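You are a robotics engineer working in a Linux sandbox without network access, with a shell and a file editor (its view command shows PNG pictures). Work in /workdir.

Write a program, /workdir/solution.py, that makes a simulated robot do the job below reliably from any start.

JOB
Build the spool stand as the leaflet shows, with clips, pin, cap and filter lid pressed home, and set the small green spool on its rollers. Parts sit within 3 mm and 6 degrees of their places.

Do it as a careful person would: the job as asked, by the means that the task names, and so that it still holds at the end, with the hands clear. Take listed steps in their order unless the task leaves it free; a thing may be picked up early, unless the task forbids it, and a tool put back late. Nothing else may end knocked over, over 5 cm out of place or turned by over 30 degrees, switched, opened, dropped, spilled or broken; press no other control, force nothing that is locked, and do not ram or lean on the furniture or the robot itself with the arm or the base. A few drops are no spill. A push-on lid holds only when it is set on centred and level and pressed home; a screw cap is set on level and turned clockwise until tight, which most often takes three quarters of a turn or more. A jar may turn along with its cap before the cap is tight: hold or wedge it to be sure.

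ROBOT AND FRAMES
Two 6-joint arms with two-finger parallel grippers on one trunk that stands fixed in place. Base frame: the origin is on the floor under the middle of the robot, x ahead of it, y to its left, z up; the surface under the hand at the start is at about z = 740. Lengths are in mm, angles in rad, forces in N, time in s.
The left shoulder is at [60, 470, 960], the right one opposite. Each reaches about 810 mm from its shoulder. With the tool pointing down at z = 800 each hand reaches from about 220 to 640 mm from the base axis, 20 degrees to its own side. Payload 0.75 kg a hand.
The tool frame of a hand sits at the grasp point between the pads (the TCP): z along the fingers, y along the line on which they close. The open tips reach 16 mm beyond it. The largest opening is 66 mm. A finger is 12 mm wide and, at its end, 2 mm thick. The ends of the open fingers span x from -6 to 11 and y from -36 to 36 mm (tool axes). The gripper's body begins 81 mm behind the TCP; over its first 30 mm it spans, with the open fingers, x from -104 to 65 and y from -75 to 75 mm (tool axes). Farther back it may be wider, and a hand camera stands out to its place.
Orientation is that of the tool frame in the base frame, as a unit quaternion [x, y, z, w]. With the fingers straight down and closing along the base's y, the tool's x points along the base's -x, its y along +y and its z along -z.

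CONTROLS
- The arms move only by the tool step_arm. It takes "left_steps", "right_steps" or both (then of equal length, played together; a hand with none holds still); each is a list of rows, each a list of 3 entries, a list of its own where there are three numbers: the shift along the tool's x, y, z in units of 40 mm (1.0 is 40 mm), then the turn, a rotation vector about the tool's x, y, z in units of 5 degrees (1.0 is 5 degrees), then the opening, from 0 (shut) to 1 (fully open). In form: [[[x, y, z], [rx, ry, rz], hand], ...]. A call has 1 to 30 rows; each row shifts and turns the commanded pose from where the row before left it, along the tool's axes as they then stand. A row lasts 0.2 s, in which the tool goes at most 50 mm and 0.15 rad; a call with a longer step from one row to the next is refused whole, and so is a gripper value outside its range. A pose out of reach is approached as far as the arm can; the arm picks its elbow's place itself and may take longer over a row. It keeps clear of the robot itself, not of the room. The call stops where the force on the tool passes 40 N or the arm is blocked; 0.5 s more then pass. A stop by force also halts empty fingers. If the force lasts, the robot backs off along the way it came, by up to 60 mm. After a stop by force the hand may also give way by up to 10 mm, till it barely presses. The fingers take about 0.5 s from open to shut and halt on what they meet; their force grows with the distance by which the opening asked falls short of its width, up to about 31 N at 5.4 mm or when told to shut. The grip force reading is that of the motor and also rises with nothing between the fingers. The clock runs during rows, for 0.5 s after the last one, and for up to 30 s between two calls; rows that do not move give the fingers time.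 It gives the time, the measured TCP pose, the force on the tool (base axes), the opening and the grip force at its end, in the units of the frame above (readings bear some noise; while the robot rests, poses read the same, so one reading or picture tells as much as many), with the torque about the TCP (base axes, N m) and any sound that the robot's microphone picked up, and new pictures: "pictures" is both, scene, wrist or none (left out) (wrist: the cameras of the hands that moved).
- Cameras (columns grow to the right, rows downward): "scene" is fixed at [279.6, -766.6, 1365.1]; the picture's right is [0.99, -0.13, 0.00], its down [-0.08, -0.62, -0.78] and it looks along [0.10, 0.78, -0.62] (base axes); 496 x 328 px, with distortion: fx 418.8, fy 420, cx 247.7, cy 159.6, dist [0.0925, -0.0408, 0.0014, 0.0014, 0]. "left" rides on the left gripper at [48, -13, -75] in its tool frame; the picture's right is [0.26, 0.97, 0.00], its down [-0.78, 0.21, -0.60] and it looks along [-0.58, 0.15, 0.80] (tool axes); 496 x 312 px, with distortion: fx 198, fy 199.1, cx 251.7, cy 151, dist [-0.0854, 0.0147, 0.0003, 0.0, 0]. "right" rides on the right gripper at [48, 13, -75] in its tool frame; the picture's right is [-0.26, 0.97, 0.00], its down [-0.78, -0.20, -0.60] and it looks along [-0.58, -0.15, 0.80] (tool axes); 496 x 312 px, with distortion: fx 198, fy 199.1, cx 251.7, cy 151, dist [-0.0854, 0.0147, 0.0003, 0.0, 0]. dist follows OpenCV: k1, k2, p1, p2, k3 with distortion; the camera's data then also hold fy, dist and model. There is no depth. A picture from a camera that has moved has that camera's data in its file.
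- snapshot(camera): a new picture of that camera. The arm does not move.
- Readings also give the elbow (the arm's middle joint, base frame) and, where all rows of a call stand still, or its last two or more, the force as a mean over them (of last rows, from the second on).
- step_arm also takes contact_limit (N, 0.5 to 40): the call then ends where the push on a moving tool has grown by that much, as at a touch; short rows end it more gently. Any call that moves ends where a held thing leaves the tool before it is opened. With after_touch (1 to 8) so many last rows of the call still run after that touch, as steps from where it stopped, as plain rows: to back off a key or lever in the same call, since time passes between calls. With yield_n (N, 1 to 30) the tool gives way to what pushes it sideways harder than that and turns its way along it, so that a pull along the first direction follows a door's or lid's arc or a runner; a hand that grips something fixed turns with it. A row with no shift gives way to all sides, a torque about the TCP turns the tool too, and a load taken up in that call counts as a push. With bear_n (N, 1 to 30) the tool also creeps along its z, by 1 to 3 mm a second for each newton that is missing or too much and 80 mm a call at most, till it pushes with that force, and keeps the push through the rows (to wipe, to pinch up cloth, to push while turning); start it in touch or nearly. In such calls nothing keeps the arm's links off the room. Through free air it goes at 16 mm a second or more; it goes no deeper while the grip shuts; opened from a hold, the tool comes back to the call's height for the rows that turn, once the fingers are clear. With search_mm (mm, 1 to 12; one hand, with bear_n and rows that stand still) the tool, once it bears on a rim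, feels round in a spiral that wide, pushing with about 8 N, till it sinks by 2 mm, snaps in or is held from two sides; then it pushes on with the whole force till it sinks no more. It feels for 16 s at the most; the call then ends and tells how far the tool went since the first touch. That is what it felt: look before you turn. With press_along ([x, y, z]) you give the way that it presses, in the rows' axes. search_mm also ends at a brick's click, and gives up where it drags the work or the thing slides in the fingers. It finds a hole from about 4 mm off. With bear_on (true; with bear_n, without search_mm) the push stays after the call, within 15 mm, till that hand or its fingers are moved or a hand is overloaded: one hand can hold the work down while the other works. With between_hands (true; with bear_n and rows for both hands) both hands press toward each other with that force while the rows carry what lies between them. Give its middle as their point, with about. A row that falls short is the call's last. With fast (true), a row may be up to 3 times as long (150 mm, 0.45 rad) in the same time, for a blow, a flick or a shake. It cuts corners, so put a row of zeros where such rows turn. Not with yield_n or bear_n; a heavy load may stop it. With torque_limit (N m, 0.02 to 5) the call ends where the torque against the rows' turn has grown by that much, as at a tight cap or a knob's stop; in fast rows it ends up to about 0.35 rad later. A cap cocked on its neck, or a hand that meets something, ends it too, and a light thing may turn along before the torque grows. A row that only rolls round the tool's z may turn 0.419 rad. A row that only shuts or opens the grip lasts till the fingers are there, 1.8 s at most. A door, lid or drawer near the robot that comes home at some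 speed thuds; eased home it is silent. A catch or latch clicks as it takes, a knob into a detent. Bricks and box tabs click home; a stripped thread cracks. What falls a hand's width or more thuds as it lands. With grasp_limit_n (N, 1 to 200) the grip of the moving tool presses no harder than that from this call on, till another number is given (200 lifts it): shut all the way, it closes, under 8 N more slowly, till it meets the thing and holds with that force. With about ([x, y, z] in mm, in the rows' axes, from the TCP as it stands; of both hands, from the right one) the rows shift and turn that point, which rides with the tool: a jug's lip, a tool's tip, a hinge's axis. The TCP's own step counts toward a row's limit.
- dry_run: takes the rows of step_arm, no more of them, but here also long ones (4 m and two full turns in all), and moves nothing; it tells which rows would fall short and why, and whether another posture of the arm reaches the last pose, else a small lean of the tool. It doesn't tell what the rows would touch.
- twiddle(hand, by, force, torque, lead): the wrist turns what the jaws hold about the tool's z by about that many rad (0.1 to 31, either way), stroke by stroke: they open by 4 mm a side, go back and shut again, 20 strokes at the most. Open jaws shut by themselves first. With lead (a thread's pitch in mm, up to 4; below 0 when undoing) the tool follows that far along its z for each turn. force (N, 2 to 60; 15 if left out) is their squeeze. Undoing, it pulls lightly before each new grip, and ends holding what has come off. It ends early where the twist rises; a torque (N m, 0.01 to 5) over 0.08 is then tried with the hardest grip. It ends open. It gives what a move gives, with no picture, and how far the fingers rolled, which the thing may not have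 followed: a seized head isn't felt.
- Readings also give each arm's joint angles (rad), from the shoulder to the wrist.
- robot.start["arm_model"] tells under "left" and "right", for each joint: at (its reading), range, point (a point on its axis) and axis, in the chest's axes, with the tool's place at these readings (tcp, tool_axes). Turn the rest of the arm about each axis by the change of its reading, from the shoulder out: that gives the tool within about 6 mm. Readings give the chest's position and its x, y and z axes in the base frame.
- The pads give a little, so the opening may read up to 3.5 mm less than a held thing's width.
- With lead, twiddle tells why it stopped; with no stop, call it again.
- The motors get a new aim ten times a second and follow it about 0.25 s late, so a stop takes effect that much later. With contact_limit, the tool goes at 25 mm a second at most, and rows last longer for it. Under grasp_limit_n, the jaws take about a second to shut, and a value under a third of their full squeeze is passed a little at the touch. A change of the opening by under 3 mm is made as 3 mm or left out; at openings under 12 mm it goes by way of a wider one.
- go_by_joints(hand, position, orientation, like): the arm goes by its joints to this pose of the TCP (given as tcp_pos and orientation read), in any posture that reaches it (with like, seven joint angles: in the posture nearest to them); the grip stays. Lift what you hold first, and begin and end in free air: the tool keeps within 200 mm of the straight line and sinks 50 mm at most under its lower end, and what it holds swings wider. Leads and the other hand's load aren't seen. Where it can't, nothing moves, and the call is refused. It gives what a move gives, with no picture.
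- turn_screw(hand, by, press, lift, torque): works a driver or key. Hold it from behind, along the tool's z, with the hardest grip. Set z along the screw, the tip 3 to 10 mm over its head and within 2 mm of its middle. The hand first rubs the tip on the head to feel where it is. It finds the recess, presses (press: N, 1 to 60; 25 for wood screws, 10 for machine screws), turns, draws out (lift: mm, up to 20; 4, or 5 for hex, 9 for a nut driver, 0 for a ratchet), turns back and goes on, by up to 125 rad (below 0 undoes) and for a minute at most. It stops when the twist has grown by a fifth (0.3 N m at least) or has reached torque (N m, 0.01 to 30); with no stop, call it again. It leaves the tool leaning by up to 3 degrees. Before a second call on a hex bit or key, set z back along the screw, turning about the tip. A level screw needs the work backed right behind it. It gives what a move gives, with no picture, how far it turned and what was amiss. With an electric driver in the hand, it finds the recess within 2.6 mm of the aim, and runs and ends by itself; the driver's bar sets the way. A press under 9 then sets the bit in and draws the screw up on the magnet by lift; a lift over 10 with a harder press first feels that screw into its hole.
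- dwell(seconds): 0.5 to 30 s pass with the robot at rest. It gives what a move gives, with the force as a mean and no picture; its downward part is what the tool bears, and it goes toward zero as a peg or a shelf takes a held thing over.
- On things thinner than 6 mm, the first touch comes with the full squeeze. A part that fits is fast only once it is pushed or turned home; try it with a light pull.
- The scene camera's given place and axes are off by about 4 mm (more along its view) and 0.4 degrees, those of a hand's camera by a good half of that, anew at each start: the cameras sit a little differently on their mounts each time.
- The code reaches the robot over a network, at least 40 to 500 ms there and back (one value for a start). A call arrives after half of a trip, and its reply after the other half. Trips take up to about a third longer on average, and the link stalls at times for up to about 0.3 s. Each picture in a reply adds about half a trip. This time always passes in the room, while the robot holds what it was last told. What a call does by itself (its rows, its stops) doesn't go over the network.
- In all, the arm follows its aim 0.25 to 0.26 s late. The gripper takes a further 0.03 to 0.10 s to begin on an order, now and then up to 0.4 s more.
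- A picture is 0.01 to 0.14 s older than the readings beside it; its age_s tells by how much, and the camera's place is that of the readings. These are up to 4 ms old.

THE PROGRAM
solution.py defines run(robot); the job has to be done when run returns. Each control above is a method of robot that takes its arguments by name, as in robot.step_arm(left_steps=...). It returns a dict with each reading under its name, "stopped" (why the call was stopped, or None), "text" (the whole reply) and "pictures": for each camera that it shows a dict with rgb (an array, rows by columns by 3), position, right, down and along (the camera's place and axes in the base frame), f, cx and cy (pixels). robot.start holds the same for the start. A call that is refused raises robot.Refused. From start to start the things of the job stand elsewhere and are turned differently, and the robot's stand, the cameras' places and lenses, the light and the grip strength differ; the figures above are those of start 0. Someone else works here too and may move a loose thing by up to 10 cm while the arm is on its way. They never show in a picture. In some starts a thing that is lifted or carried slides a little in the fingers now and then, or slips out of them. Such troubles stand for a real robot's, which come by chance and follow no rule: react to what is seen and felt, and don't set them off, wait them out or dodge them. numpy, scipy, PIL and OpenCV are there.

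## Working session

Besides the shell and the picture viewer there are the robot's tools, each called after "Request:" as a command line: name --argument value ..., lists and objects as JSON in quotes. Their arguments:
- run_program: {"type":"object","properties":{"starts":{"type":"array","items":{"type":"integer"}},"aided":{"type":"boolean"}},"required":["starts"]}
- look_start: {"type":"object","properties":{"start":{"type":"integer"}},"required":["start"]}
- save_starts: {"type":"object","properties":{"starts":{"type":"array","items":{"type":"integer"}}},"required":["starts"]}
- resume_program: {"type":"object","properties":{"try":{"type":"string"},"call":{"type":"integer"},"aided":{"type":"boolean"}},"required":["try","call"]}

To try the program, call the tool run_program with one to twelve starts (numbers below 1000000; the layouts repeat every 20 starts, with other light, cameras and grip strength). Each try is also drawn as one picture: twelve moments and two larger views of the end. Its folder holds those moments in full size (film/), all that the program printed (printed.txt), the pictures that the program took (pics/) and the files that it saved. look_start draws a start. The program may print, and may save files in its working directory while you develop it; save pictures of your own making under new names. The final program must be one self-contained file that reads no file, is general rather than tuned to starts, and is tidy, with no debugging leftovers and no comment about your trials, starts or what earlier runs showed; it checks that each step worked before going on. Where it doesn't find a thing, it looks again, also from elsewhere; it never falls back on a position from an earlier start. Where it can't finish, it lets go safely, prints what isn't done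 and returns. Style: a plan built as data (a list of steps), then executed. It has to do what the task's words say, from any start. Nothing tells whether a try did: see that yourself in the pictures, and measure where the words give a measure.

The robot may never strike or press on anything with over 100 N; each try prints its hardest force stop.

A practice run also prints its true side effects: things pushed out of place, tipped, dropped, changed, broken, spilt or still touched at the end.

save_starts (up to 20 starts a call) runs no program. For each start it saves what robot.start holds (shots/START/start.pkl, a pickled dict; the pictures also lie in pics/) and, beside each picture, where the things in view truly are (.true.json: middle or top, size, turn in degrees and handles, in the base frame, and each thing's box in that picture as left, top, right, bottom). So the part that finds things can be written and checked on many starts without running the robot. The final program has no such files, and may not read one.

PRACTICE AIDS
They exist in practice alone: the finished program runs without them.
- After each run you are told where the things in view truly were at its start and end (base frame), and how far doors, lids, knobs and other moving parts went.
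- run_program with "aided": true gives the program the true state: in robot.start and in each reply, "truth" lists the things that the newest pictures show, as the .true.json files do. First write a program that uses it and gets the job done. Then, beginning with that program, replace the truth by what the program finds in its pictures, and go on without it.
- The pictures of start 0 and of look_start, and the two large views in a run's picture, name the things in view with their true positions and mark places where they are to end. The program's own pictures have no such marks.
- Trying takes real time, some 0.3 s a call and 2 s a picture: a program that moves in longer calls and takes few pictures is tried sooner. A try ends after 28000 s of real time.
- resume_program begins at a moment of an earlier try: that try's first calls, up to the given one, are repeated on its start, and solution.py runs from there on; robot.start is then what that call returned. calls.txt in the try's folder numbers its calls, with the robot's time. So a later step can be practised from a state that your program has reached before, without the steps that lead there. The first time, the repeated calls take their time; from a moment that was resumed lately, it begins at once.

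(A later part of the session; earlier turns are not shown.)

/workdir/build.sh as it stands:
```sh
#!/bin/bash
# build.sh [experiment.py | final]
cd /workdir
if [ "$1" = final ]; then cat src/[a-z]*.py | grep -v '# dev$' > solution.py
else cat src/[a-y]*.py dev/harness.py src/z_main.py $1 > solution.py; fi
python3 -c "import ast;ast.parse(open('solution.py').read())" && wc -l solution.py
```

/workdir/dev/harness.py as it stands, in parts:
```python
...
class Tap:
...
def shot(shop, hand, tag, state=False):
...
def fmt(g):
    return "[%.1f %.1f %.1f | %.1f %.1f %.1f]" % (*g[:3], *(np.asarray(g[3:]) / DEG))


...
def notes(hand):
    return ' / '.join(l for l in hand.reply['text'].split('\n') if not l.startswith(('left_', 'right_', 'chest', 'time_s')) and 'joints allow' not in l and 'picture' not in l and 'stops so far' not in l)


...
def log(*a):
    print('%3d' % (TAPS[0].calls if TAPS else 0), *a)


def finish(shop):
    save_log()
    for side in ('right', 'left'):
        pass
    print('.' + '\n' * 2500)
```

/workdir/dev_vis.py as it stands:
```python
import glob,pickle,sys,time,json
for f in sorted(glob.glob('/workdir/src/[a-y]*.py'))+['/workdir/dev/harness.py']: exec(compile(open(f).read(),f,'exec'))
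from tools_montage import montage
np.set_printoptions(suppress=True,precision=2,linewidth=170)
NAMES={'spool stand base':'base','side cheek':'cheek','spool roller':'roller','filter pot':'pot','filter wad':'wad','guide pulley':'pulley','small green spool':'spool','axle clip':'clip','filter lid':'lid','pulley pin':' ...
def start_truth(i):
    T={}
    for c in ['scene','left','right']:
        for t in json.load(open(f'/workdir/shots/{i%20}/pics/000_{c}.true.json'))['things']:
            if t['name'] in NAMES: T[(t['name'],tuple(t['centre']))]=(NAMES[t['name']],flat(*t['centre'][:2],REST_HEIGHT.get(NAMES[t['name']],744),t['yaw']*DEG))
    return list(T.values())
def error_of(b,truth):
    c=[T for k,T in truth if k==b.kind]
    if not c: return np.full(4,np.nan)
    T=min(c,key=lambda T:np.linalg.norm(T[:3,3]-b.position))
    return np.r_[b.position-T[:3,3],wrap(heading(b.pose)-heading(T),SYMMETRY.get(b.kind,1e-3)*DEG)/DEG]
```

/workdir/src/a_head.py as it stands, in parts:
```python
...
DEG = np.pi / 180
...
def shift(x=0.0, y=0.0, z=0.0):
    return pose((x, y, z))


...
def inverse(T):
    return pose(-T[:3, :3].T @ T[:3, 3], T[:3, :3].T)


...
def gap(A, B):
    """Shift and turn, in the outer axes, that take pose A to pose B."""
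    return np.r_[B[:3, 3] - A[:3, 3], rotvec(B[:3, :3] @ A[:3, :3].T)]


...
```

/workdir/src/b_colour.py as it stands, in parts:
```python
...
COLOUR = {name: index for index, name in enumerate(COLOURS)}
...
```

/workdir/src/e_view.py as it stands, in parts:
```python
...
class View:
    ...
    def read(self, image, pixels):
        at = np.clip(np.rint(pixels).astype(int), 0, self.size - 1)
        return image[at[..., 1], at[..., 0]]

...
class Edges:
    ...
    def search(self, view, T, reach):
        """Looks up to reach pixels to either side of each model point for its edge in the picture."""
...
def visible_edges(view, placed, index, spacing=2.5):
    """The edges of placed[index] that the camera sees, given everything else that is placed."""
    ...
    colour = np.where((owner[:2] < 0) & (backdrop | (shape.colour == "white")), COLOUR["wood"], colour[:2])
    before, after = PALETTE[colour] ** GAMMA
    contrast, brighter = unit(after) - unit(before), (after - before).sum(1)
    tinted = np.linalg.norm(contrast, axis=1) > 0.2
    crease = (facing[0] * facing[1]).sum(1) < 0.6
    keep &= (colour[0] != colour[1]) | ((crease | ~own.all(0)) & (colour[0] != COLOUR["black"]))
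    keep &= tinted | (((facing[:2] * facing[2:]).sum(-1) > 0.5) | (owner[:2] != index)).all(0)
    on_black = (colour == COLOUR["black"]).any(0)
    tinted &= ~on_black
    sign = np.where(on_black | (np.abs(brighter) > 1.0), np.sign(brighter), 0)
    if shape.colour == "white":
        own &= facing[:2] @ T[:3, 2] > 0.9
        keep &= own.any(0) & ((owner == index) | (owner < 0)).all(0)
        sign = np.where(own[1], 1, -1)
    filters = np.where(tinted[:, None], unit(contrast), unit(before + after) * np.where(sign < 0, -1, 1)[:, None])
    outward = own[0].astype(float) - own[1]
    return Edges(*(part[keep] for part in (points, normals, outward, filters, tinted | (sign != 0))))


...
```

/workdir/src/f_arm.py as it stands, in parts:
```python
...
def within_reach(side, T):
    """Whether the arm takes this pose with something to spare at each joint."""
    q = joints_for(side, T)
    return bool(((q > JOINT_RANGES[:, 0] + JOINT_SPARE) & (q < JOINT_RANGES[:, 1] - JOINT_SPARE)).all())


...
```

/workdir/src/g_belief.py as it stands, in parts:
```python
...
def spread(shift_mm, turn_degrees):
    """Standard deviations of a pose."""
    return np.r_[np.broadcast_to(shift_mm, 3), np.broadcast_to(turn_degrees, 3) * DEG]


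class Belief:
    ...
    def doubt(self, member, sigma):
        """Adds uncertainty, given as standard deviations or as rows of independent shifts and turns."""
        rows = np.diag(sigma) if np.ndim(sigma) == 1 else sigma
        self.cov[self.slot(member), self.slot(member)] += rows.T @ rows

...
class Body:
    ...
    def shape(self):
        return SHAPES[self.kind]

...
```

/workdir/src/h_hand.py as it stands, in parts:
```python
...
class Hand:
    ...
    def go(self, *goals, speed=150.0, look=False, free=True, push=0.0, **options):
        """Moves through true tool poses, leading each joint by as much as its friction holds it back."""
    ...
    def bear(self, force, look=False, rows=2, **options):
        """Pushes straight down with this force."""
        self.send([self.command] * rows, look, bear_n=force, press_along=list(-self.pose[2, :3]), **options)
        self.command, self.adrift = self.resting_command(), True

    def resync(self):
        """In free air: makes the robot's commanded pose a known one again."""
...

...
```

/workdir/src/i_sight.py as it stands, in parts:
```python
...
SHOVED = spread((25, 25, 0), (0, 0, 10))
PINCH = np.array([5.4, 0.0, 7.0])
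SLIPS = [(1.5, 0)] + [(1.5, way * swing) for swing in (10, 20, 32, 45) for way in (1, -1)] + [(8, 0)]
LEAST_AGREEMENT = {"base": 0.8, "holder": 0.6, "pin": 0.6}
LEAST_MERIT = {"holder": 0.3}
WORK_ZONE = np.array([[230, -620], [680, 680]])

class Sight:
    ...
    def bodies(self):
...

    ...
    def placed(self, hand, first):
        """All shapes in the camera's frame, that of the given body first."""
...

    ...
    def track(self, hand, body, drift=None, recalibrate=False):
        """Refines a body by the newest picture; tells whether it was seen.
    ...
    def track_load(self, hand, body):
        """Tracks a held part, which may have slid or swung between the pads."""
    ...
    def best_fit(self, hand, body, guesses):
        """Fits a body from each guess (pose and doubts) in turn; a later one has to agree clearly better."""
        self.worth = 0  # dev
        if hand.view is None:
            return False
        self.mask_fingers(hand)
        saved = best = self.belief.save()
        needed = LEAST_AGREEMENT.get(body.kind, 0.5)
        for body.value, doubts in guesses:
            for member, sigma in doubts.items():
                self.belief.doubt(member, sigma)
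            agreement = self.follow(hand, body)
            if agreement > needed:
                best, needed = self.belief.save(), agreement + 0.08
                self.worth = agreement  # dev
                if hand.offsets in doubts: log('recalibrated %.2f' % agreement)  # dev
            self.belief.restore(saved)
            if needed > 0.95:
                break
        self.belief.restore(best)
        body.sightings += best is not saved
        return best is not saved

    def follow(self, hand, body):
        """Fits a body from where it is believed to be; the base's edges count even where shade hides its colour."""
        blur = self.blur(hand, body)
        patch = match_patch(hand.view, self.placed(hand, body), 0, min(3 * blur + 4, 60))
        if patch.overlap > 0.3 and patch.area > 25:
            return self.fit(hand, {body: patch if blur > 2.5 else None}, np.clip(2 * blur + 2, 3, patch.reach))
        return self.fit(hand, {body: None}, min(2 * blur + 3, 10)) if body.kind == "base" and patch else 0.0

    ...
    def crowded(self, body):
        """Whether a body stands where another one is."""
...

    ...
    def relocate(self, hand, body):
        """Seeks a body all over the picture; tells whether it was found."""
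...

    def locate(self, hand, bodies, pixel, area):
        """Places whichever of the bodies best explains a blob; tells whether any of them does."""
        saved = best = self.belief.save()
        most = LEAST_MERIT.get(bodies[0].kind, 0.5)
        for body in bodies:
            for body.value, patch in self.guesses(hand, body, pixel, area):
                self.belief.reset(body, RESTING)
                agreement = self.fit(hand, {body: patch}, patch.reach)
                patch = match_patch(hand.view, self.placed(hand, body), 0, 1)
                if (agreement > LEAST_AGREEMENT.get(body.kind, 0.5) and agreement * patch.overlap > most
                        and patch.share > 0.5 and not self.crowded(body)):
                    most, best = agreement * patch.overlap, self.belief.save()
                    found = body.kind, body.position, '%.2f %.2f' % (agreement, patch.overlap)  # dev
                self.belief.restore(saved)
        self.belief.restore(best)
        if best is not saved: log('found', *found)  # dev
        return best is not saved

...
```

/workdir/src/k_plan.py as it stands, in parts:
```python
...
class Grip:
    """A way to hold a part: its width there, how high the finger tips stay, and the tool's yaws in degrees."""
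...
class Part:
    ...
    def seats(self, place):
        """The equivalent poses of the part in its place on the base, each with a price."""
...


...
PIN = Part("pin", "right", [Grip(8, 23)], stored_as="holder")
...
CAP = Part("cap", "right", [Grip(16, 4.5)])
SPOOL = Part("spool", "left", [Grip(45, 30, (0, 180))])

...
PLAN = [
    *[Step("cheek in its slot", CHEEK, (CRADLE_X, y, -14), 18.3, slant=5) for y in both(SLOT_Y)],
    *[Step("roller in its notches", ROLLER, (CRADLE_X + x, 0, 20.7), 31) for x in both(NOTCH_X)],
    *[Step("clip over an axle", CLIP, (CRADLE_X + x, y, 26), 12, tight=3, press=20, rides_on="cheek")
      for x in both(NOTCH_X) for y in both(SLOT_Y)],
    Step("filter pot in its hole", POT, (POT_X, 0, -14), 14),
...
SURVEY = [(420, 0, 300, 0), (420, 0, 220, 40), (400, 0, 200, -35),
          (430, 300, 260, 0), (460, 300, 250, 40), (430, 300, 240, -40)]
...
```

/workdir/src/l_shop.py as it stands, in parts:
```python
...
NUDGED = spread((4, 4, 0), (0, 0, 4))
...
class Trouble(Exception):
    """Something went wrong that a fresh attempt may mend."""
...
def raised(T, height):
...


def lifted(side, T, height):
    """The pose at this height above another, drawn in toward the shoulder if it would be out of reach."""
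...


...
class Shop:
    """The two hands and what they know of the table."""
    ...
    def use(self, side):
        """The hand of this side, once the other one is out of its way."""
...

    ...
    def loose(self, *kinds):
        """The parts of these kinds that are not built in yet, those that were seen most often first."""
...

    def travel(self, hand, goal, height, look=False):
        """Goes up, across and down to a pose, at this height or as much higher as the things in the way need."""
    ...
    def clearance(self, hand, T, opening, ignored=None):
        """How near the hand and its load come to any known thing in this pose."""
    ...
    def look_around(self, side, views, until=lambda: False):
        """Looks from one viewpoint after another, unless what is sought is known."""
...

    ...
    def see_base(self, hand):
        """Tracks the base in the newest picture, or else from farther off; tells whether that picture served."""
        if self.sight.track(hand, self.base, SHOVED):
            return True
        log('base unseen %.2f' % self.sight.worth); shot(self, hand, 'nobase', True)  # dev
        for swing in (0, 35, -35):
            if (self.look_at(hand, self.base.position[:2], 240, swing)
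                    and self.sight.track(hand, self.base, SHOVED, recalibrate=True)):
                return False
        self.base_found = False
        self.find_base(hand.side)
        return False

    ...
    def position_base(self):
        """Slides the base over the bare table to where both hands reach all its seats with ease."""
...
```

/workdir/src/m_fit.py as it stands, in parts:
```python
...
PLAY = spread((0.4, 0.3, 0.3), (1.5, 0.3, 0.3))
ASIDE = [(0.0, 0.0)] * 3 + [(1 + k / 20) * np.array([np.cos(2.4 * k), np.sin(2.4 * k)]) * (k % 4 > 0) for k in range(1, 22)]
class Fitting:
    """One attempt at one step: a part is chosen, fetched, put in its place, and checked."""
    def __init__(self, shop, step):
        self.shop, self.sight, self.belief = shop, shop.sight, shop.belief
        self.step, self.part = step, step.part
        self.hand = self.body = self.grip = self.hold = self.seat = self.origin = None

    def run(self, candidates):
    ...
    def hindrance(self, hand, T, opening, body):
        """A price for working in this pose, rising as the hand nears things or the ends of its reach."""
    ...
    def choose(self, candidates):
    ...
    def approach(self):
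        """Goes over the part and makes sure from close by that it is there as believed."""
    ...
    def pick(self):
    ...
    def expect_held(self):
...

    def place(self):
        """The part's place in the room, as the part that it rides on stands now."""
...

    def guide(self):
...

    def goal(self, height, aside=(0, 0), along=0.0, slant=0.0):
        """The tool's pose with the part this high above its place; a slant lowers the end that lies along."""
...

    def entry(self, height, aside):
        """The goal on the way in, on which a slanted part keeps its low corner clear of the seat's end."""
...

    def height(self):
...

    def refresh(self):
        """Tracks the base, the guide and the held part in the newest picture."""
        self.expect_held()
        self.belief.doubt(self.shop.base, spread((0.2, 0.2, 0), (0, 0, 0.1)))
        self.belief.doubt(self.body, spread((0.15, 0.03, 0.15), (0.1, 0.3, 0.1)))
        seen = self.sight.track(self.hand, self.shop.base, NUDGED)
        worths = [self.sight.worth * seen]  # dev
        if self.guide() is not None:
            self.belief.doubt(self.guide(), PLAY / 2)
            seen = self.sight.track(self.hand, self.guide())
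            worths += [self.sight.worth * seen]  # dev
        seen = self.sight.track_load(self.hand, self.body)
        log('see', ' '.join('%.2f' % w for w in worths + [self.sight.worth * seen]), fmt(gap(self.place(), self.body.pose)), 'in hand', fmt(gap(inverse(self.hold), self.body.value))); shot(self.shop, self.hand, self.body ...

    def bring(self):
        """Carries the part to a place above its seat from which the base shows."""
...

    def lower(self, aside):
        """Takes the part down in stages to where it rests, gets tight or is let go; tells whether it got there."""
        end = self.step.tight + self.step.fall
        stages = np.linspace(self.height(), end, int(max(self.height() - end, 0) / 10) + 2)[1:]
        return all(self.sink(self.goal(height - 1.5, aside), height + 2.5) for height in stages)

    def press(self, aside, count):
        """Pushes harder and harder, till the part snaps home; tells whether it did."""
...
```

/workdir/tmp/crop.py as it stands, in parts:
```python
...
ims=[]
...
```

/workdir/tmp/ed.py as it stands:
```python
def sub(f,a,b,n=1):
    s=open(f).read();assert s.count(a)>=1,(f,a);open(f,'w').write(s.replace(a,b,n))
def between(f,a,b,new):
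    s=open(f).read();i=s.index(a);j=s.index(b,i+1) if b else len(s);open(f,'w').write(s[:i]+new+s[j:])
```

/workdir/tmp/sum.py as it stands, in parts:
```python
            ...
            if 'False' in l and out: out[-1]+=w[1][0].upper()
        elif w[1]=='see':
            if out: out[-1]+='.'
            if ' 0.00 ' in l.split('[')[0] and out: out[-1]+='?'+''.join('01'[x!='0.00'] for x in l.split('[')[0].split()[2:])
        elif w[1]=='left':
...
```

View /workdir/tmp/m.png

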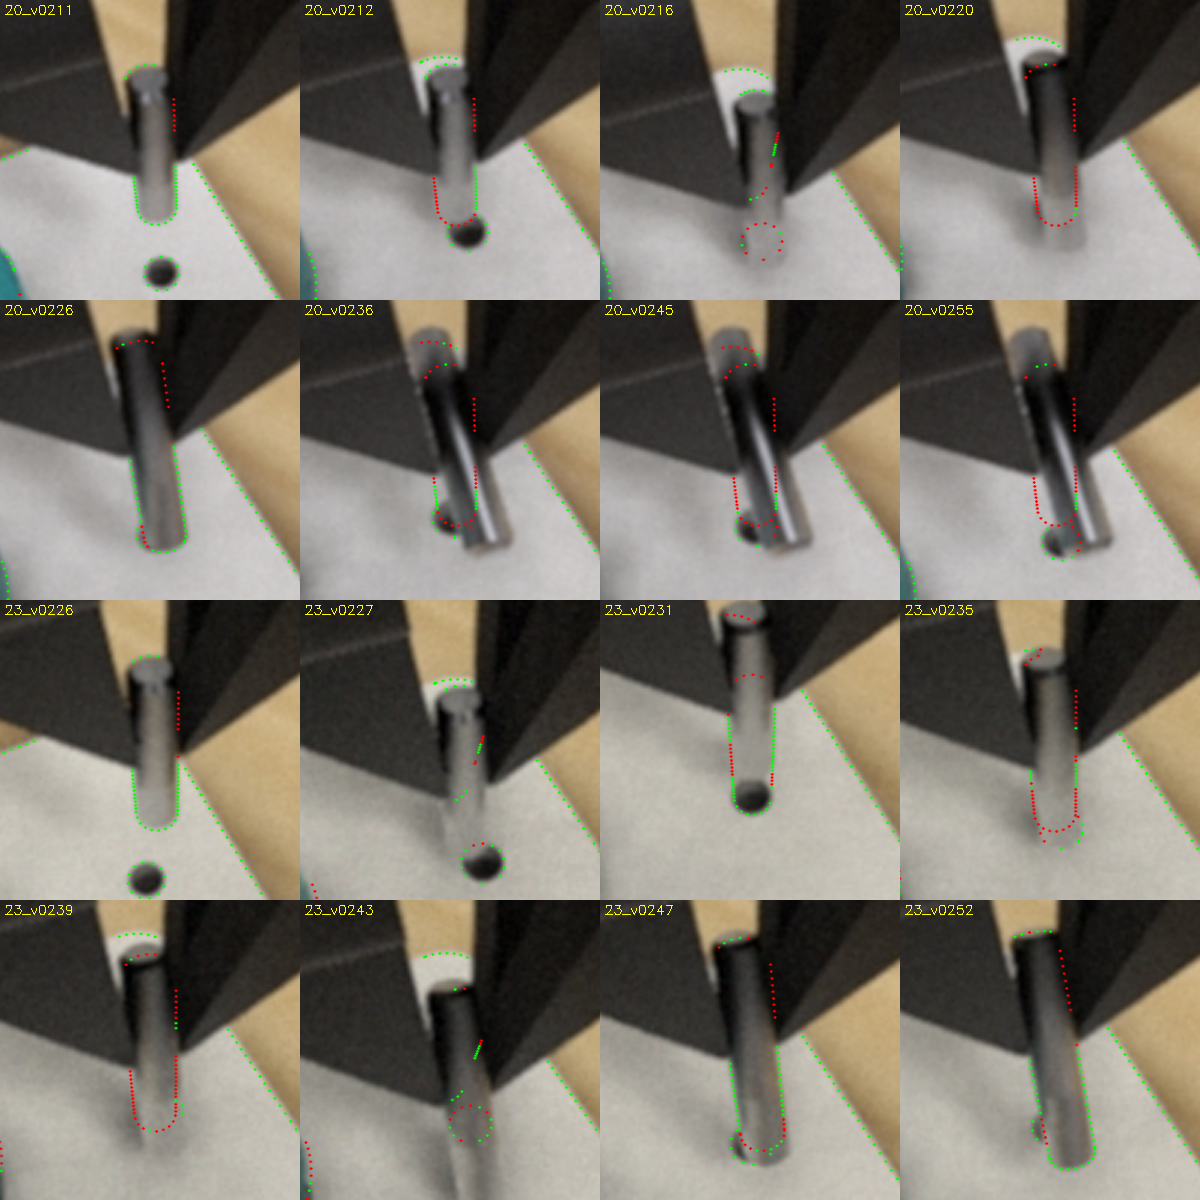

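```bash
cd /workdir && python3 - <<'E'
exec(open('tmp/ed.py').read())
sub('src/i_sight.py','''        needed = LEAST_AGREEMENT.get(body.kind, 0.5)
        for body.value, doubts in guesses:''','''        needed, expected = LEAST_AGREEMENT.get(body.kind, 0.5), self.edge_count(hand, body)
        for body.value, doubts in guesses:''')
sub('src/i_sight.py','''            agreement = self.follow(hand, body)
''','''            agreement = self.follow(hand, body) * min(1.0, 1.2 * self.edge_count(hand, body) / expected)
''')
sub('src/i_sight.py','''    def follow(self''','''    def edge_count(self, hand, body):
        return 1 + len(visible_edges(hand.view, self.placed(hand, body), 0).points)

    def follow(self''')
E
cat > dev/e11.py <<'E'
def run(robot):
    robot = Tap(robot)
    shop = Shop(robot)
    for side in ("right", "left"):
        shop.look_around(side, SURVEY[:3] if side == 'left' else SURVEY)
    shop.position_base()
    step = [s for s in PLAN if s.part is PIN][0]
    tips = (23, 16)[int(robot.start['left_tcp_pos'][0] * 10) % 2] if TIPSEL is None else TIPSEL
    PIN.grips[0].tips = tips
    f = Fitting(shop, step)
    shop.search('right', np.array([450, -200.]), lambda: shop.loose('holder'))
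    f.choose(shop.loose('holder')[:1]); f.approach(); f.pick(); f.bring()
    h = f.hand
    for k in range(30):
        s = 'ABC'[k % 3] if k % 9 == 8 else 'AB'[k % 2]
        h.go(f.goal(21), speed=60)
        g0 = gap(f.place(), f.body.pose)
        if s == 'A':
            h.go(f.goal(13), speed=30, push=0, free=False)
            g1 = gap(f.place(), f.body.pose)
            h.go(f.goal(13), speed=30, push=4, free=False)
        elif s == 'B':
            g1 = g0
            h.go(f.goal(8), speed=30, free=False)
        else:
            h.go(f.goal(13), speed=30, free=False)
            g1 = gap(f.place(), f.body.pose)
            h.bear(3, search_mm=3)
        g2, note = gap(f.place(), f.body.pose), notes(h)
        h.go(raised(h.pose, 35), speed=80, free=False)
        if h.adrift: h.resync()
        h.go(f.goal(50), speed=80, look=True)
        f.expect_held()
        shop.belief.doubt(shop.base, spread((0.2, 0.2, 0), (0, 0, 0.1)))
        shop.belief.doubt(f.body, spread((0.15, 0.03, 0.15), (0.1, 0.3, 0.1)))
        shop.sight.track(h, shop.base, NUDGED)
        seen = shop.sight.track_load(h, f.body)
        shot(shop, h, 'pin_see', True)
        gh = gap(inverse(f.hold), f.body.value)
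        log('T', tips, s, g0[:3], g1[:3], g2[:3], 'IN' if g2[2] < 10.5 else '--', '%.2f' % shop.sight.worth, fmt(gh), note[:90])
        if abs(gh[4]) > 30 * DEG: break
    finish(shop)
TIPSEL = 23
E
./build.sh dev/e11.py
```

```text
2000 solution.py
```

Request:
run_program --starts '[20,24]' --aided true

```text
start 20: the program ran to its end; ended at 363 s after 177 calls; force stops 0; side effects: stand pin is still touched; picture: runs/027_start20/film.png
truly, at the start (base frame, mm): spool stand base middle [432.0, 56.0, 750.0], turned 91.0 degrees; side cheek middle [369.0, 394.0, 770.0], turned -84.0 degrees; spool roller middle [399.0, 308.0, 758.0], turned -84.0 degrees; side cheek middle [428.0, 401.0, 770.0], turned -84.0 degrees; spool roller middle [405.0, 253.0, 758.0], turned -84.0 degrees; filter pot middle [434.0, -185.0, 761.0], turned -75.0 degrees; filter wad middle [452.0, -252.0, 759.0], turned -75.0 degrees; guide pulley middle [525.0, -233.0, 751.0], turned -75.0 degrees; small green spool middle [519.0, 357.0, 814.0], turned -84.0 degrees; axle clip middle [360.0, -199.0, 756.0], turned -75.0 degrees; axle clip middle [374.0, -252.0, 756.0], turned -75.0 degrees; axle clip middle [388.0, -305.0, 756.0], turned -75.0 degrees; axle clip middle [402.0, -358.0, 756.0], turned -75.0 degrees; filter lid middle [471.0, -325.0, 752.0], turned -75.0 degrees; pulley pin middle [507.0, -166.0, 764.0], turned -75.0 degrees; pin cap middle [543.0, -306.0, 751.0], turned -75.0 degrees
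truly, at the end (base frame, mm): spool stand base middle [421.0, -25.0, 750.0], turned -25.0 degrees; side cheek middle [369.0, 394.0, 770.0], turned -84.0 degrees; spool roller middle [399.0, 308.0, 758.0], turned -84.0 degrees; side cheek middle [428.0, 401.0, 770.0], turned -84.0 degrees; spool roller middle [405.0, 253.0, 758.0], turned -84.0 degrees; filter pot middle [433.0, -188.0, 761.0], turned -76.0 degrees; filter wad middle [450.0, -256.0, 759.0], turned -76.0 degrees; guide pulley middle [523.0, -237.0, 751.0], turned -76.0 degrees; small green spool middle [519.0, 357.0, 814.0], turned -84.0 degrees; axle clip middle [359.0, -202.0, 756.0], turned -76.0 degrees; axle clip middle [373.0, -255.0, 756.0], turned -76.0 degrees; axle clip middle [386.0, -309.0, 756.0], turned -76.0 degrees; axle clip middle [400.0, -362.0, 756.0], turned -76.0 degrees; filter lid middle [469.0, -328.0, 752.0], turned -75.0 degrees; pulley pin middle [515.0, -65.0, 821.0], turned -64.0 degrees; spool stand fittings tray middle [458.0, -264.0, 748.0], turned -76.0 degrees

start 24: the program ran to its end; ended at 403 s after 185 calls; force stops 0; side effects: stand pin is still touched; picture: runs/027_start24/film.png
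truly, at the start (base frame, mm): spool stand base middle [482.0, -9.0, 750.0], turned 106.0 degrees; side cheek middle [381.0, 361.0, 770.0], turned -93.0 degrees; spool roller middle [396.0, 271.0, 758.0], turned -93.0 degrees; side cheek middle [441.0, 358.0, 770.0], turned -93.0 degrees; spool roller middle [393.0, 216.0, 758.0], turned -93.0 degrees; filter pot middle [456.0, -255.0, 761.0], turned -98.0 degrees; filter wad middle [446.0, -325.0, 759.0], turned -98.0 degrees; guide pulley middle [520.0, -335.0, 751.0], turned -98.0 degrees; small green spool middle [523.0, 299.0, 814.0], turned -93.0 degrees; axle clip middle [383.0, -239.0, 756.0], turned -98.0 degrees; axle clip middle [375.0, -294.0, 756.0], turned -98.0 degrees; axle clip middle [367.0, -348.0, 756.0], turned -98.0 degrees; axle clip middle [359.0, -403.0, 756.0], turned -98.0 degrees; filter lid middle [435.0, -399.0, 752.0], turned -98.0 degrees; pin cap middle [509.0, -410.0, 751.0], turned -98.0 degrees; spool stand fittings tray middle [449.0, -335.0, 748.0], turned -98.0 degrees
truly, at the end (base frame, mm): spool stand base middle [361.0, -51.0, 750.0], turned -99.0 degrees; side cheek middle [381.0, 361.0, 770.0], turned -93.0 degrees; spool roller middle [396.0, 271.0, 758.0], turned -93.0 degrees; side cheek middle [441.0, 358.0, 770.0], turned -93.0 degrees; spool roller middle [393.0, 216.0, 758.0], turned -93.0 degrees; filter pot middle [454.0, -256.0, 761.0], turned -98.0 degrees; filter wad middle [444.0, -325.0, 759.0], turned -98.0 degrees; guide pulley middle [518.0, -336.0, 751.0], turned -98.0 degrees; small green spool middle [523.0, 299.0, 814.0], turned -93.0 degrees; axle clip middle [380.0, -240.0, 756.0], turned -98.0 degrees; axle clip middle [372.0, -295.0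, 756.0], turned -98.0 degrees; axle clip middle [365.0, -349.0, 756.0], turned -98.0 degrees; axle clip middle [357.0, -404.0, 756.0], turned -98.0 degrees; filter lid middle [433.0, -399.0, 752.0], turned -98.0 degrees; pulley pin middle [346.0, -151.0, 818.0], turned -84.0 degrees; pin cap middle [508.0, -410.0, 751.0], turned -98.0 degrees
```

```bash
cd /workdir && grep -h -E " T |==|Error|Trouble" runs/027*/printed.txt | cut -c1-200
```

```text
 29 == pin in its hole right price 14 lean 10/10
 43 T 23 A [ 0.7 -3.1 17.2] [-0.1  1.  14.5] [-1.   0.1 10.5] -- 0.94 [-2.5 -0.8 3.0 | 0.6 -0.5 0.1] 
 47 T 23 B [-0.7  1.2 19.8] [-0.7  1.2 19.8] [ 0.6  2.1 11. ] -- 0.88 [-2.4 -0.8 2.7 | 0.6 -0.6 0.1] 
 52 T 23 A [ 0.8 -0.2 21.6] [ 0.  -1.2 13.9] [-1.2 -1.7 11. ] -- 0.89 [-2.4 -0.8 2.5 | 0.6 -0.7 0.0] 
 56 T 23 B [-0.5  1.1 22.6] [-0.5  1.1 22.6] [-0.1  0.4 11.2] -- 0.83 [-2.3 -0.7 2.3 | 0.6 -0.8 0.0] 
 61 T 23 A [-1.1 -1.2 19.8] [-0.1 -0.5 14.7] [-0.5 -0.4 11.3] -- 0.86 [-2.1 -0.7 1.9 | 0.6 -0.7 -0.0] 
 65 T 23 B [-0.1 -0.7 18.7] [-0.1 -0.7 18.7] [ 1.6  0.9 10.1] IN 0.85 [-2.3 -0.7 1.9 | 0.6 -1.0 -0.0] 
 70 T 23 A [ 0.4  0.8 22.8] [-1.3 -0.7 11.5] [-0.  -0.1 12.1] -- 0.88 [-2.5 -0.6 1.9 | 0.6 -1.1 -0.0] 
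 74 T 23 B [-0.6 -0.7 20.8] [-0.6 -0.7 20.8] [-0.3 -0.5 11.6] -- 0.85 [-2.4 -0.6 1.7 | 0.6 -1.1 -0.0] 
 80 T 23 C [-0.6  0.1 20.1] [ 0.1  0.1 11.2] [1.4 0.4 1.4] IN 0.86 [-2.5 -0.6 1.4 | 0.5 -1.3 -0.1] the right tool went since the first touch: [0.3, -0.7, -6.5]
 84 T 23 B [ 2.2 -0.1 24.1] [ 2.2 -0.1 24.1] [ 1.4 -0.3  8. ] IN 0.82 [-3.8 -0.5 1.1 | 0.5 -4.0 -0.1] 
 89 T 23 A [-1.2 -0.8 17.9] [-0.1 -0.1 11.6] [-0.2 -0.4 11.5] -- 0.80 [-3.6 -0.5 0.6 | 0.5 -4.1 -0.2] 
 93 T 23 B [-0.1 -0.5 18.4] [-0.1 -0.5 18.4] [ 1.3  2.1 11.9] -- 0.83 [-2.1 -0.5 0.0 | 0.5 -1.1 -0.2] 
 98 T 23 A [-0.1 -0.5 21.1] [-0.2 -0.4 12.1] [-0.1  0.7 14.2] -- 0.79 [-2.1 -0.5 -0.2 | 0.5 -1.3 -0.2] 
102 T 23 B [-0.4  0.2 20. ] [-0.4  0.2 20. ] [1.  0.2 9.2] IN 0.79 [-2.2 -0.4 -0.3 | 0.5 -1.7 -0.2] 
107 T 23 A [ 0.9  0.3 21.7] [-0.2 -0.8 13. ] [-1.4 -1.9 12.9] -- 0.79 [-2.3 -0.4 -0.4 | 0.5 -1.9 -0.2] 
111 T 23 B [ 0.7 -0.1 21.5] [ 0.7 -0.1 21.5] [ 0.8 -0.2 10. ] IN 0.76 [-2.4 -0.4 -0.6 | 0.5 -2.4 -0.2] 
116 T 23 A [-2.5 -2.6 17.1] [-1.4  0.  13.1] [-1. -0. 13.] -- 0.73 [-2.5 -0.4 -0.7 | 0.6 -2.8 -0.2] 
122 T 23 C [ 0.7  0.1 21.7] [-0.7  0.4 13.7] [1.5 0.6 5. ] IN 0.78 [-2.4 -0.4 -0.9 | 0.6 -2.4 -0.2] the right tool went since the first touch: [0.9, -1.0, -7.8] / stopped in row 2 (right han
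127 T 23 A [-1.8 -1.8 20.7] [-0.6 -0.6 12.9] [-0.3 -0.6 13. ] -- 0.78 [-2.3 -0.4 -1.0 | 0.6 -2.2 -0.2] 
131 T 23 B [ 1.5  0.3 24.3] [ 1.5  0.3 24.3] [0.8 0.1 9.4] IN 0.68 [-2.5 -0.4 -1.1 | 0.6 -2.6 -0.2] 
136 T 23 A [-0.6  0.  20.2] [-0.   0.6 13.2] [ 0.9  1.1 12.9] -- 0.71 [-2.6 -0.3 -1.2 | 0.6 -3.1 -0.3] 
140 T 23 B [-0.8 -0.4 21.5] [-0.8 -0.4 21.5] [ 0.1 -0.3  9.9] IN 0.76 [-2.7 -0.3 -1.5 | 0.6 -3.5 -0.3] 
145 T 23 A [-1.4 -1.8 18.9] [ 0.5  1.3 14.8] [-0.3  0.6 12.8] -- 0.73 [-2.8 -0.3 -1.6 | 0.6 -3.8 -0.3] 
149 T 23 B [-0.3  0.3 21.9] [-0.3  0.3 21.9] [ 0.3 -0.2  9.7] IN 0.73 [-3.0 -0.3 -1.7 | 0.6 -4.2 -0.3] 
154 T 23 A [-0.6 -0.7 19.5] [-0.1 -0.4 13. ] [-0.2 -0.5 12.8] -- 0.69 [-3.0 -0.3 -1.9 | 0.7 -4.5 -0.3] 
158 T 23 B [-0.1 -0.5 17.8] [-0.1 -0.5 17.8] [ 0.8  1.7 13.2] -- 0.68 [-2.8 -0.3 -1.9 | 0.7 -4.1 -0.3] 
164 T 23 C [ 0.  -2.1 19.3] [ 0.4 -0.4 12.6] [1.6 0.6 5.6] IN 0.76 [-1.6 -0.4 -2.5 | 0.7 -1.5 -0.3] the right tool went since the first touch: [0.1, -0.3, -6.6] / stopped in row 2 (right han
168 T 23 B [ 0.5  0.7 25.5] [ 0.5  0.7 25.5] [ 0.5 -0.4  9.5] IN 0.72 [-1.7 -0.3 -2.4 | 0.7 -1.7 -0.3] 
173 T 23 A [ 0.1  0.2 21.5] [ 0.2 -0.1 10.7] [ 0.3 -0.2 11.5] -- 0.72 [-1.8 -0.3 -2.5 | 0.7 -2.0 -0.3] 
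177 T 23 B [-2.1 -1.9 17. ] [-2.1 -1.9 17. ] [ 0.8  0.4 12.5] -- 0.72 [-1.7 -0.3 -2.7 | 0.6 -2.0 -0.3] 
 40 == pin in its hole right price 5 lean 0/0
 51 T 23 A [-0.4 -1.1 21.4] [ 0.4  0.3 13.8] [ 0.1  0.2 13.4] -- 0.81 [0.0 -0.2 0.0 | 0.7 -0.8 -0.2] 
 55 T 23 B [ 0.1  0.2 22.1] [ 0.1  0.2 22.1] [-0.4  0.1 10. ] IN 0.79 [-0.1 -0.2 0.1 | 0.8 -1.0 -0.2] 
 60 T 23 A [-0.2 -0.3 21.7] [ 0.2 -0.1 13.5] [-0.5 -0.1 12.7] -- 0.79 [-0.2 -0.2 0.1 | 0.8 -1.2 -0.2] 
 64 T 23 B [-0.7 -0.4 20.9] [-0.7 -0.4 20.9] [-0.3 -0.   9.7] IN 0.79 [-0.4 -0.2 0.1 | 0.7 -1.4 -0.2] 
 69 T 23 A [-0.4 -0.6 19.2] [-1.1 -1.1 14.4] [-0.2  0.1 10.9] -- 0.79 [-0.5 -0.2 0.2 | 0.7 -1.5 -0.2] 
 73 T 23 B [ 0.2 -0.2 20.4] [ 0.2 -0.2 20.4] [-0.3  0.2  9.3] IN 0.79 [-0.5 -0.2 0.2 | 0.7 -1.6 -0.2] 
 78 T 23 A [-0.3 -1.1 19.7] [-0.4 -1.2 14.3] [-0.4 -1.2 14.2] -- 0.87 [-0.0 -0.2 -0.7 | 0.9 4.5 -0.5] 
 82 T 23 B [-1.1 -2.1 21.8] [-1.1 -2.1 21.8] [ 1.6  1.3 14.5] -- 0.85 [3.5 -0.3 -0.8 | 1.0 5.8 -0.6] 
 88 T 23 C [ 0.7 -0.6 19.7] [-0.2  0.3 13.7] [-0.   0.4  7.5] IN 0.81 [3.4 -0.3 -0.5 | 0.9 5.9 -0.6] the right tool went since the first touch: [0.3, -0.3, -5.8] / stopped in row 2 (right han
 92 T 23 B [-0.8  0.7 20.7] [-0.8  0.7 20.7] [0.2 0.6 9.4] IN 0.81 [3.3 -0.3 -0.3 | 0.8 6.0 -0.5] 
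 97 T 23 A [-0.5  0.  20.4] [-1.3 -0.8 14.1] [-1.  -0.5 13.9] -- 0.94 [3.4 -0.3 -0.2 | 0.8 6.3 -0.5] 
101 T 23 B [-0.5 -0.4 21.9] [-0.5 -0.4 21.9] [ 0.7  1.1 12.9] -- 0.92 [6.0 -0.4 -1.0 | 0.8 11.3 -0.6] 
106 T 23 A [-0.1 -1.8 20.6] [ 0.   0.7 12.5] [-0.1  0.7 12.7] -- 0.90 [6.0 -0.3 -0.9 | 0.8 11.4 -0.6] 
110 T 23 B [-0.6  0.5 21.5] [-0.6  0.5 21.5] [0.6 0.5 9.5] IN 0.90 [6.0 -0.3 -0.8 | 0.7 11.5 -0.5] 
115 T 23 A [-1.1 -0.6 21.3] [-0.4  0.4 12.6] [-0.1  0.6 12.5] -- 0.90 [6.0 -0.3 -0.8 | 0.7 11.5 -0.4] 
119 T 23 B [-0.5 -0.7 19.5] [-0.5 -0.7 19.5] [0.4 0.7 9.4] IN 0.90 [5.8 -0.3 -0.7 | 0.7 11.5 -0.4] 
124 T 23 A [-0.7 -0.  21. ] [-0.3 -0.1 12.7] [-0.   0.3 12.4] -- 0.90 [5.8 -0.3 -0.7 | 0.6 11.4 -0.4] 
130 T 23 C [-1.6 -1.2 19. ] [ 1.   0.5 12.4] [1.9 1.9 5.3] IN 0.90 [6.8 -0.2 -0.9 | 0.5 13.4 -0.3] the right tool went since the first touch: [0.1, 0.1, -5.1]
135 T 23 A [-1.2 -0.2 20.3] [-0.3 -0.1 13. ] [-0.3  0.5 12.2] -- 0.90 [6.8 -0.2 -1.0 | 0.5 13.4 -0.3] 
139 T 23 B [ 1.2 -0.1 20.5] [ 1.2 -0.1 20.5] [0.4 1.  9. ] IN 0.90 [6.8 -0.2 -1.0 | 0.5 13.4 -0.3] 
144 T 23 A [-0.1 -0.8 19. ] [-1.3 -1.  13.4] [-0.2  0.3 12.5] -- 0.90 [6.8 -0.2 -1.0 | 0.5 13.3 -0.3] 
148 T 23 B [-1.9 -0.9 20. ] [-1.9 -0.9 20. ] [0.6 0.8 9.2] IN 0.86 [6.8 -0.2 -1.0 | 0.5 13.4 -0.3] 
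153 T 23 A [-0.1 -0.3 19.9] [-0.1 -0.4 12.9] [ 0.1  0.1 12.6] -- 0.90 [6.8 -0.2 -1.0 | 0.6 13.5 -0.4] 
157 T 23 B [ 0.3 -0.8 21.5] [ 0.3 -0.8 21.5] [0.6 0.8 9.4] IN 0.84 [6.9 -0.3 -1.0 | 0.5 13.7 -0.3] 
162 T 23 A [-0.8  0.3 20.4] [ 0.4 -0.1 12.7] [ 0.2 -0.2 12.5] -- 0.84 [7.0 -0.3 -1.1 | 0.5 13.9 -0.3] 
166 T 23 B [ 0.1  0.5 19.9] [ 0.1  0.5 19.9] [0.9 0.8 9.3] IN 0.86 [7.0 -0.2 -1.0 | 0.5 14.0 -0.3] 
172 T 23 C [-0.3  0.2 21.5] [-0.3  0.2 13.4] [0.8 0.9 3.2] IN 0.90 [6.8 -0.2 -1.0 | 0.5 13.6 -0.3] the right tool went since the first touch: [0.1, -0.2, -6.3]
176 T 23 B [-0.9 -0.8 19.6] [-0.9 -0.8 19.6] [0.5 0.3 9.3] IN 0.84 [6.9 -0.2 -1.0 | 0.5 13.8 -0.3] 
181 T 23 A [ 0.3  0.3 20.8] [-0.2 -0.5 13. ] [ 0.2  0.2 12. ] -- 0.84 [6.9 -0.2 -1.0 | 0.5 13.9 -0.3] 
185 T 23 B [-1.   0.1 18.9] [-1.   0.1 18.9] [0.7 0.7 9. ] IN 0.86 [6.9 -0.2 -1.0 | 0.4 13.9 -0.3] 
```

```bash
cd /workdir && grep -A5 -E "==" runs/027_start20/printed.txt | cut -c1-200; python3 tmp/crop.py pin,holder 50 4 $(ls runs/027_start20/*holder_*.pkl) $(ls runs/027_start20/*pin_see.pkl | sed -n '1,2p;10p;20p;31p')
```

```text
 29 == pin in its hole right price 14 lean 10/10
 31 hover True 0.77 [-0.3 -0.0 -0.0 | 0.0 0.0 -0.1]
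 32 around True 0.90 [0.8 -1.7 2.8 | 0.2 -0.5 -0.2]
 36 shut 6.8 23.1 True 0.75 [1.2 -0.5 0.3 | 0.6 -0.6 -0.3]
 38 see 0.95 0.97 [-0.9 3.0 42.7 | -0.9 0.4 0.4] in hand [-2.6 -0.9 3.3 | 0.6 -0.3 0.2]
 43 T 23 A [ 0.7 -3.1 17.2] [-0.1  1.  14.5] [-1.   0.1 10.5] -- 0.94 [-2.5 -0.8 3.0 | 0.6 -0.5 0.1] 
```

View /workdir/tmp/m.png

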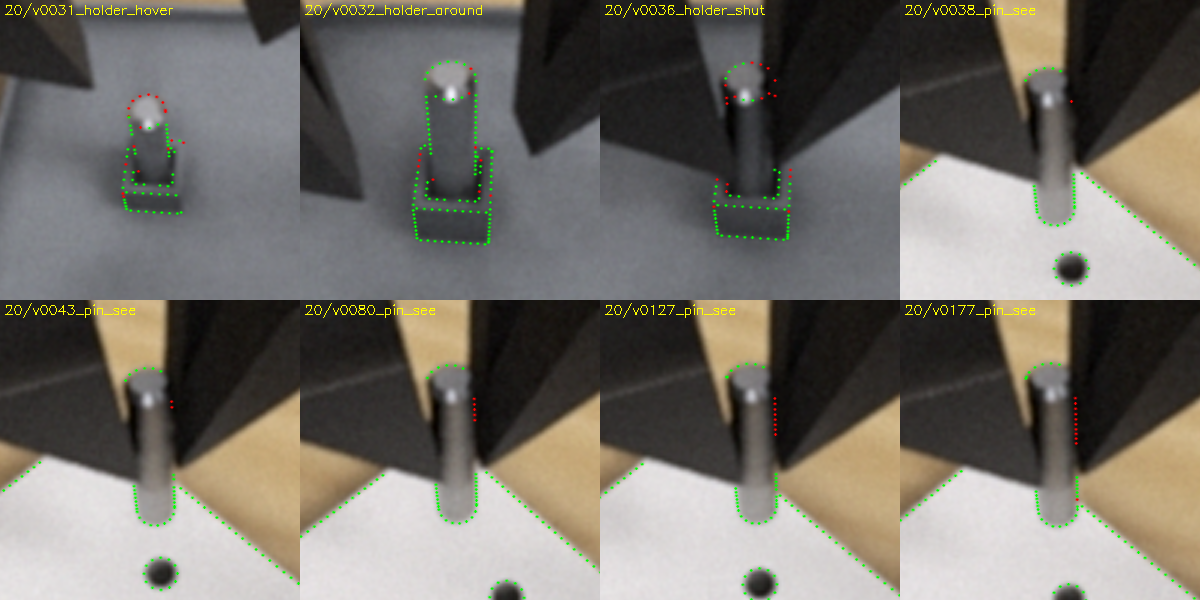

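```bash
cd /workdir && python3 - <<'E'
exec(open('tmp/ed.py').read())
sub('src/e_view.py','''    tinted &= ~on_black
''','''    tinted &= ~on_black
    if shape.colour == "steel":
        keep &= ~((colour == COLOUR["black"]) & (owner[:2] != index)).any(0)
''')
sub('src/i_sight.py','[(1.5, 0)] + [(1.5, way * swing) for swing in (10, 20, 32, 45) for way in (1, -1)] + [(8, 0)]',
 '[(0.6, 0)] + [(1, way * swing) for swing in (10, 20, 32, 45) for way in (1, -1)] + [(3, 0), (10, 0)]')
sub('src/i_sight.py','''        most = LEAST_MERIT.get(bodies[0].kind, 0.5)
''','''        most, before = LEAST_MERIT.get(bodies[0].kind, 0.5), bodies[0].position
''')
sub('src/i_sight.py','''                        and patch.share > 0.5 and not self.crowded(body)):''','''                        and patch.share > 0.5 and not self.crowded(body)
                        and not (body.sightings and np.linalg.norm(body.position - before) > FARTHEST_MOVE)):''')
sub('src/i_sight.py','WORK_ZONE =','FARTHEST_MOVE = 160.0\nWORK_ZONE =')
between('src/l_shop.py','        for swing in (0, 35, -35):\n            if (self.look_at','        self.base_found = False\n','''        here = hand.pose
        for aside in ((0, 75, 0), (0, -75, 0), (90, 0, 0), (-90, 0, 0)):
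            T = lifted(hand.side, shift(*(here[:3, :3] @ aside)[:2]) @ here, here[2, 3] + 50)
            if within_reach(hand.side, T) and self.clearance(hand, T, hand.grip) > 25:
                self.travel(hand, T, T[2, 3], look=True)
                if self.sight.track(hand, self.base, SHOVED, recalibrate=True) or self.sight.relocate(hand, self.base):
                    return False
''')
between('src/m_fit.py','    def refresh(self):','    def lower(self','''    def sight_seat(self):
        """Tracks the base and the guide in the newest picture."""
        self.expect_held()
        self.belief.doubt(self.shop.base, spread((0.2, 0.2, 0), (0, 0, 0.1)))
        seen = self.sight.track(self.hand, self.shop.base, NUDGED)
        worths = [self.sight.worth * seen]  # dev
        if self.guide() is not None:
            self.belief.doubt(self.guide(), PLAY / 2)
            seen = self.sight.track(self.hand, self.guide())
            worths += [self.sight.worth * seen]  # dev
        log('seat', ' '.join('%.2f' % w for w in worths), fmt(gap(self.place(), self.body.pose))); shot(self.shop, self.hand, self.body.kind + '_seat', True)  # dev

    def sight_load(self):
        """Tracks the held part in the newest picture; a part that stays out of sight needs a new grip."""
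        self.belief.doubt(self.body, spread((0.1, 0.03, 0.05), (0.1, 0.3, 0.1)))
        self.unseen = 0 if self.sight.track_load(self.hand, self.body) else self.unseen + 1
        log('load %.2f' % self.sight.worth, fmt(gap(inverse(self.hold), self.body.value))); shot(self.shop, self.hand, self.body.kind + '_load', True)  # dev
        if self.unseen > 4:
            raise Trouble("the part has shifted in the fingers")

    def above(self):
        return lifted(self.hand.side, self.goal(0), self.goal(self.step.mouth + 32)[2, 3])

    def carry_over(self):
        """Takes the part over its seat, turned another way if it is held so that the planned one has become hard."""
        def price(seat):
            return self.hindrance(self.hand, self.shop.base.pose @ seat @ inverse(self.body.value), self.grip.width + 8, self.body)

        seat, _ = min([(self.seat, -30)] + self.part.seats(self.step.place), key=lambda way: price(way[0]) + way[1])
        if price(seat) > 250:
            raise Trouble("the place cannot be reached with the part held like this")
        if seat is not self.seat: log('reseat %.0f -> %.0f' % (price(self.seat), price(seat)))  # dev
        self.seat = seat
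        self.shop.use(self.hand.side)
        self.shop.travel(self.hand, self.above(), self.above()[2, 3], look=True)
        self.expect_held()

    def bring(self):
        """Carries the part over its seat, and follows the base if that has been moved meanwhile."""
        self.carry_over()
        if not self.shop.see_base(self.hand):
            self.carry_over()

    def aim(self):
        """From over the seat: looks at the seat and the part, and moves on until the part hangs right."""
        for _ in range(3):
            self.sight_seat()
            self.sight_load()
            off = gap(self.hand.pose, self.above())
            if np.linalg.norm(off[:2]) < 15 and np.linalg.norm(off[3:]) < 8 * DEG:
                return
            self.carry_over()

    def insert(self):
        """Puts the part home, backing off and aiming anew whenever it catches on the way."""
        hand, step, inside = self.hand, self.step, False
        for count, aside in enumerate(ASIDE):
            entered = inside or self.enter(aside)
            if entered and self.lower(aside) and (not step.press or self.press(aside, count)):
                return
            inside = entered and step.press and step.mouth > step.tight + 6 and count % 3 < 2
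            if inside:
                hand.go(self.goal(step.tight + 4, aside), speed=60, look=True, free=False)
                self.sight_seat()
            else:
                hand.go(self.entry(step.mouth + 7, aside), self.above(), speed=80, look=True)
        raise Trouble("the part does not go home")

    def sink(self, goal, height):
        """Sends the part toward a goal, and a little deeper if it nearly got below a height; tells whether it did."""
        for deeper, short in ((0, np.inf), (4, 2.2)):
            if 0 < self.height() - height < short and not self.hand.snapped:
                self.hand.go(raised(goal, -deeper), speed=30, free=False)
                log('try', '%.0f' % height, fmt(gap(self.place(), self.body.pose)), self.hand.force, notes(self.hand))  # dev
                self.expect_held()
        return self.hand.snapped or self.height() < height

    def enter(self, aside):
        """Lowers the part past the mouth of its seat; a slanted one then slides to the seat's end and levels out."""
        hand, step = self.hand, self.step
        self.aim()
        hand.go(self.entry(step.mouth + 7, aside), speed=60, look=True)
        self.sight_seat()
        if not self.sink(self.entry(step.mouth - 6, aside), max(step.mouth - 3.5, step.tight + 2)):
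            return False
        if step.slant:
            hand.go(self.goal(step.mouth - 6, aside, 3, step.slant), self.goal(step.mouth - 11, aside, 3),
                    speed=15, free=False)
        return True

''')
sub('src/m_fit.py','self.seat = self.origin = None','self.seat = self.origin = None\n        self.unseen = 0')
sub('tmp/sum.py',"""        elif w[1]=='see':
            if out: out[-1]+='.'
            if ' 0.00 ' in l.split('[')[0] and out: out[-1]+='?'+''.join('01'[x!='0.00'] for x in l.split('[')[0].split()[2:])""","""        elif w[1]=='seat':
            if ' 0.00 ' in l.split('[')[0] and out: out[-1]+='?'+''.join('01'[x!='0.00'] for x in l.split('[')[0].split()[2:])
        elif w[1]=='load':
            v=[float(x) for x in re.findall(r'-?[\\d.]+',l.split('[')[1])]
            out[-1]+='!' if w[2]=='0.00' else '.'
            if max(abs(v[0]),abs(v[2]))>3.5 or abs(v[4])>6: out[-1]+='<%.0f,%.0f,%.0f>'%(v[0],v[2],v[4])""")
E
./build.sh
```

```text
1998 solution.py
```

```bash
cd /workdir && python3 - <<'E'
exec(open('tmp/ed.py').read())
sub('src/k_plan.py','[Grip(45, 30, (0, 180))])','[Grip(45, 30, (0, 180))], rolls=range(-45, 46, 15))')
E
./build.sh
```

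```text
1998 solution.py
```

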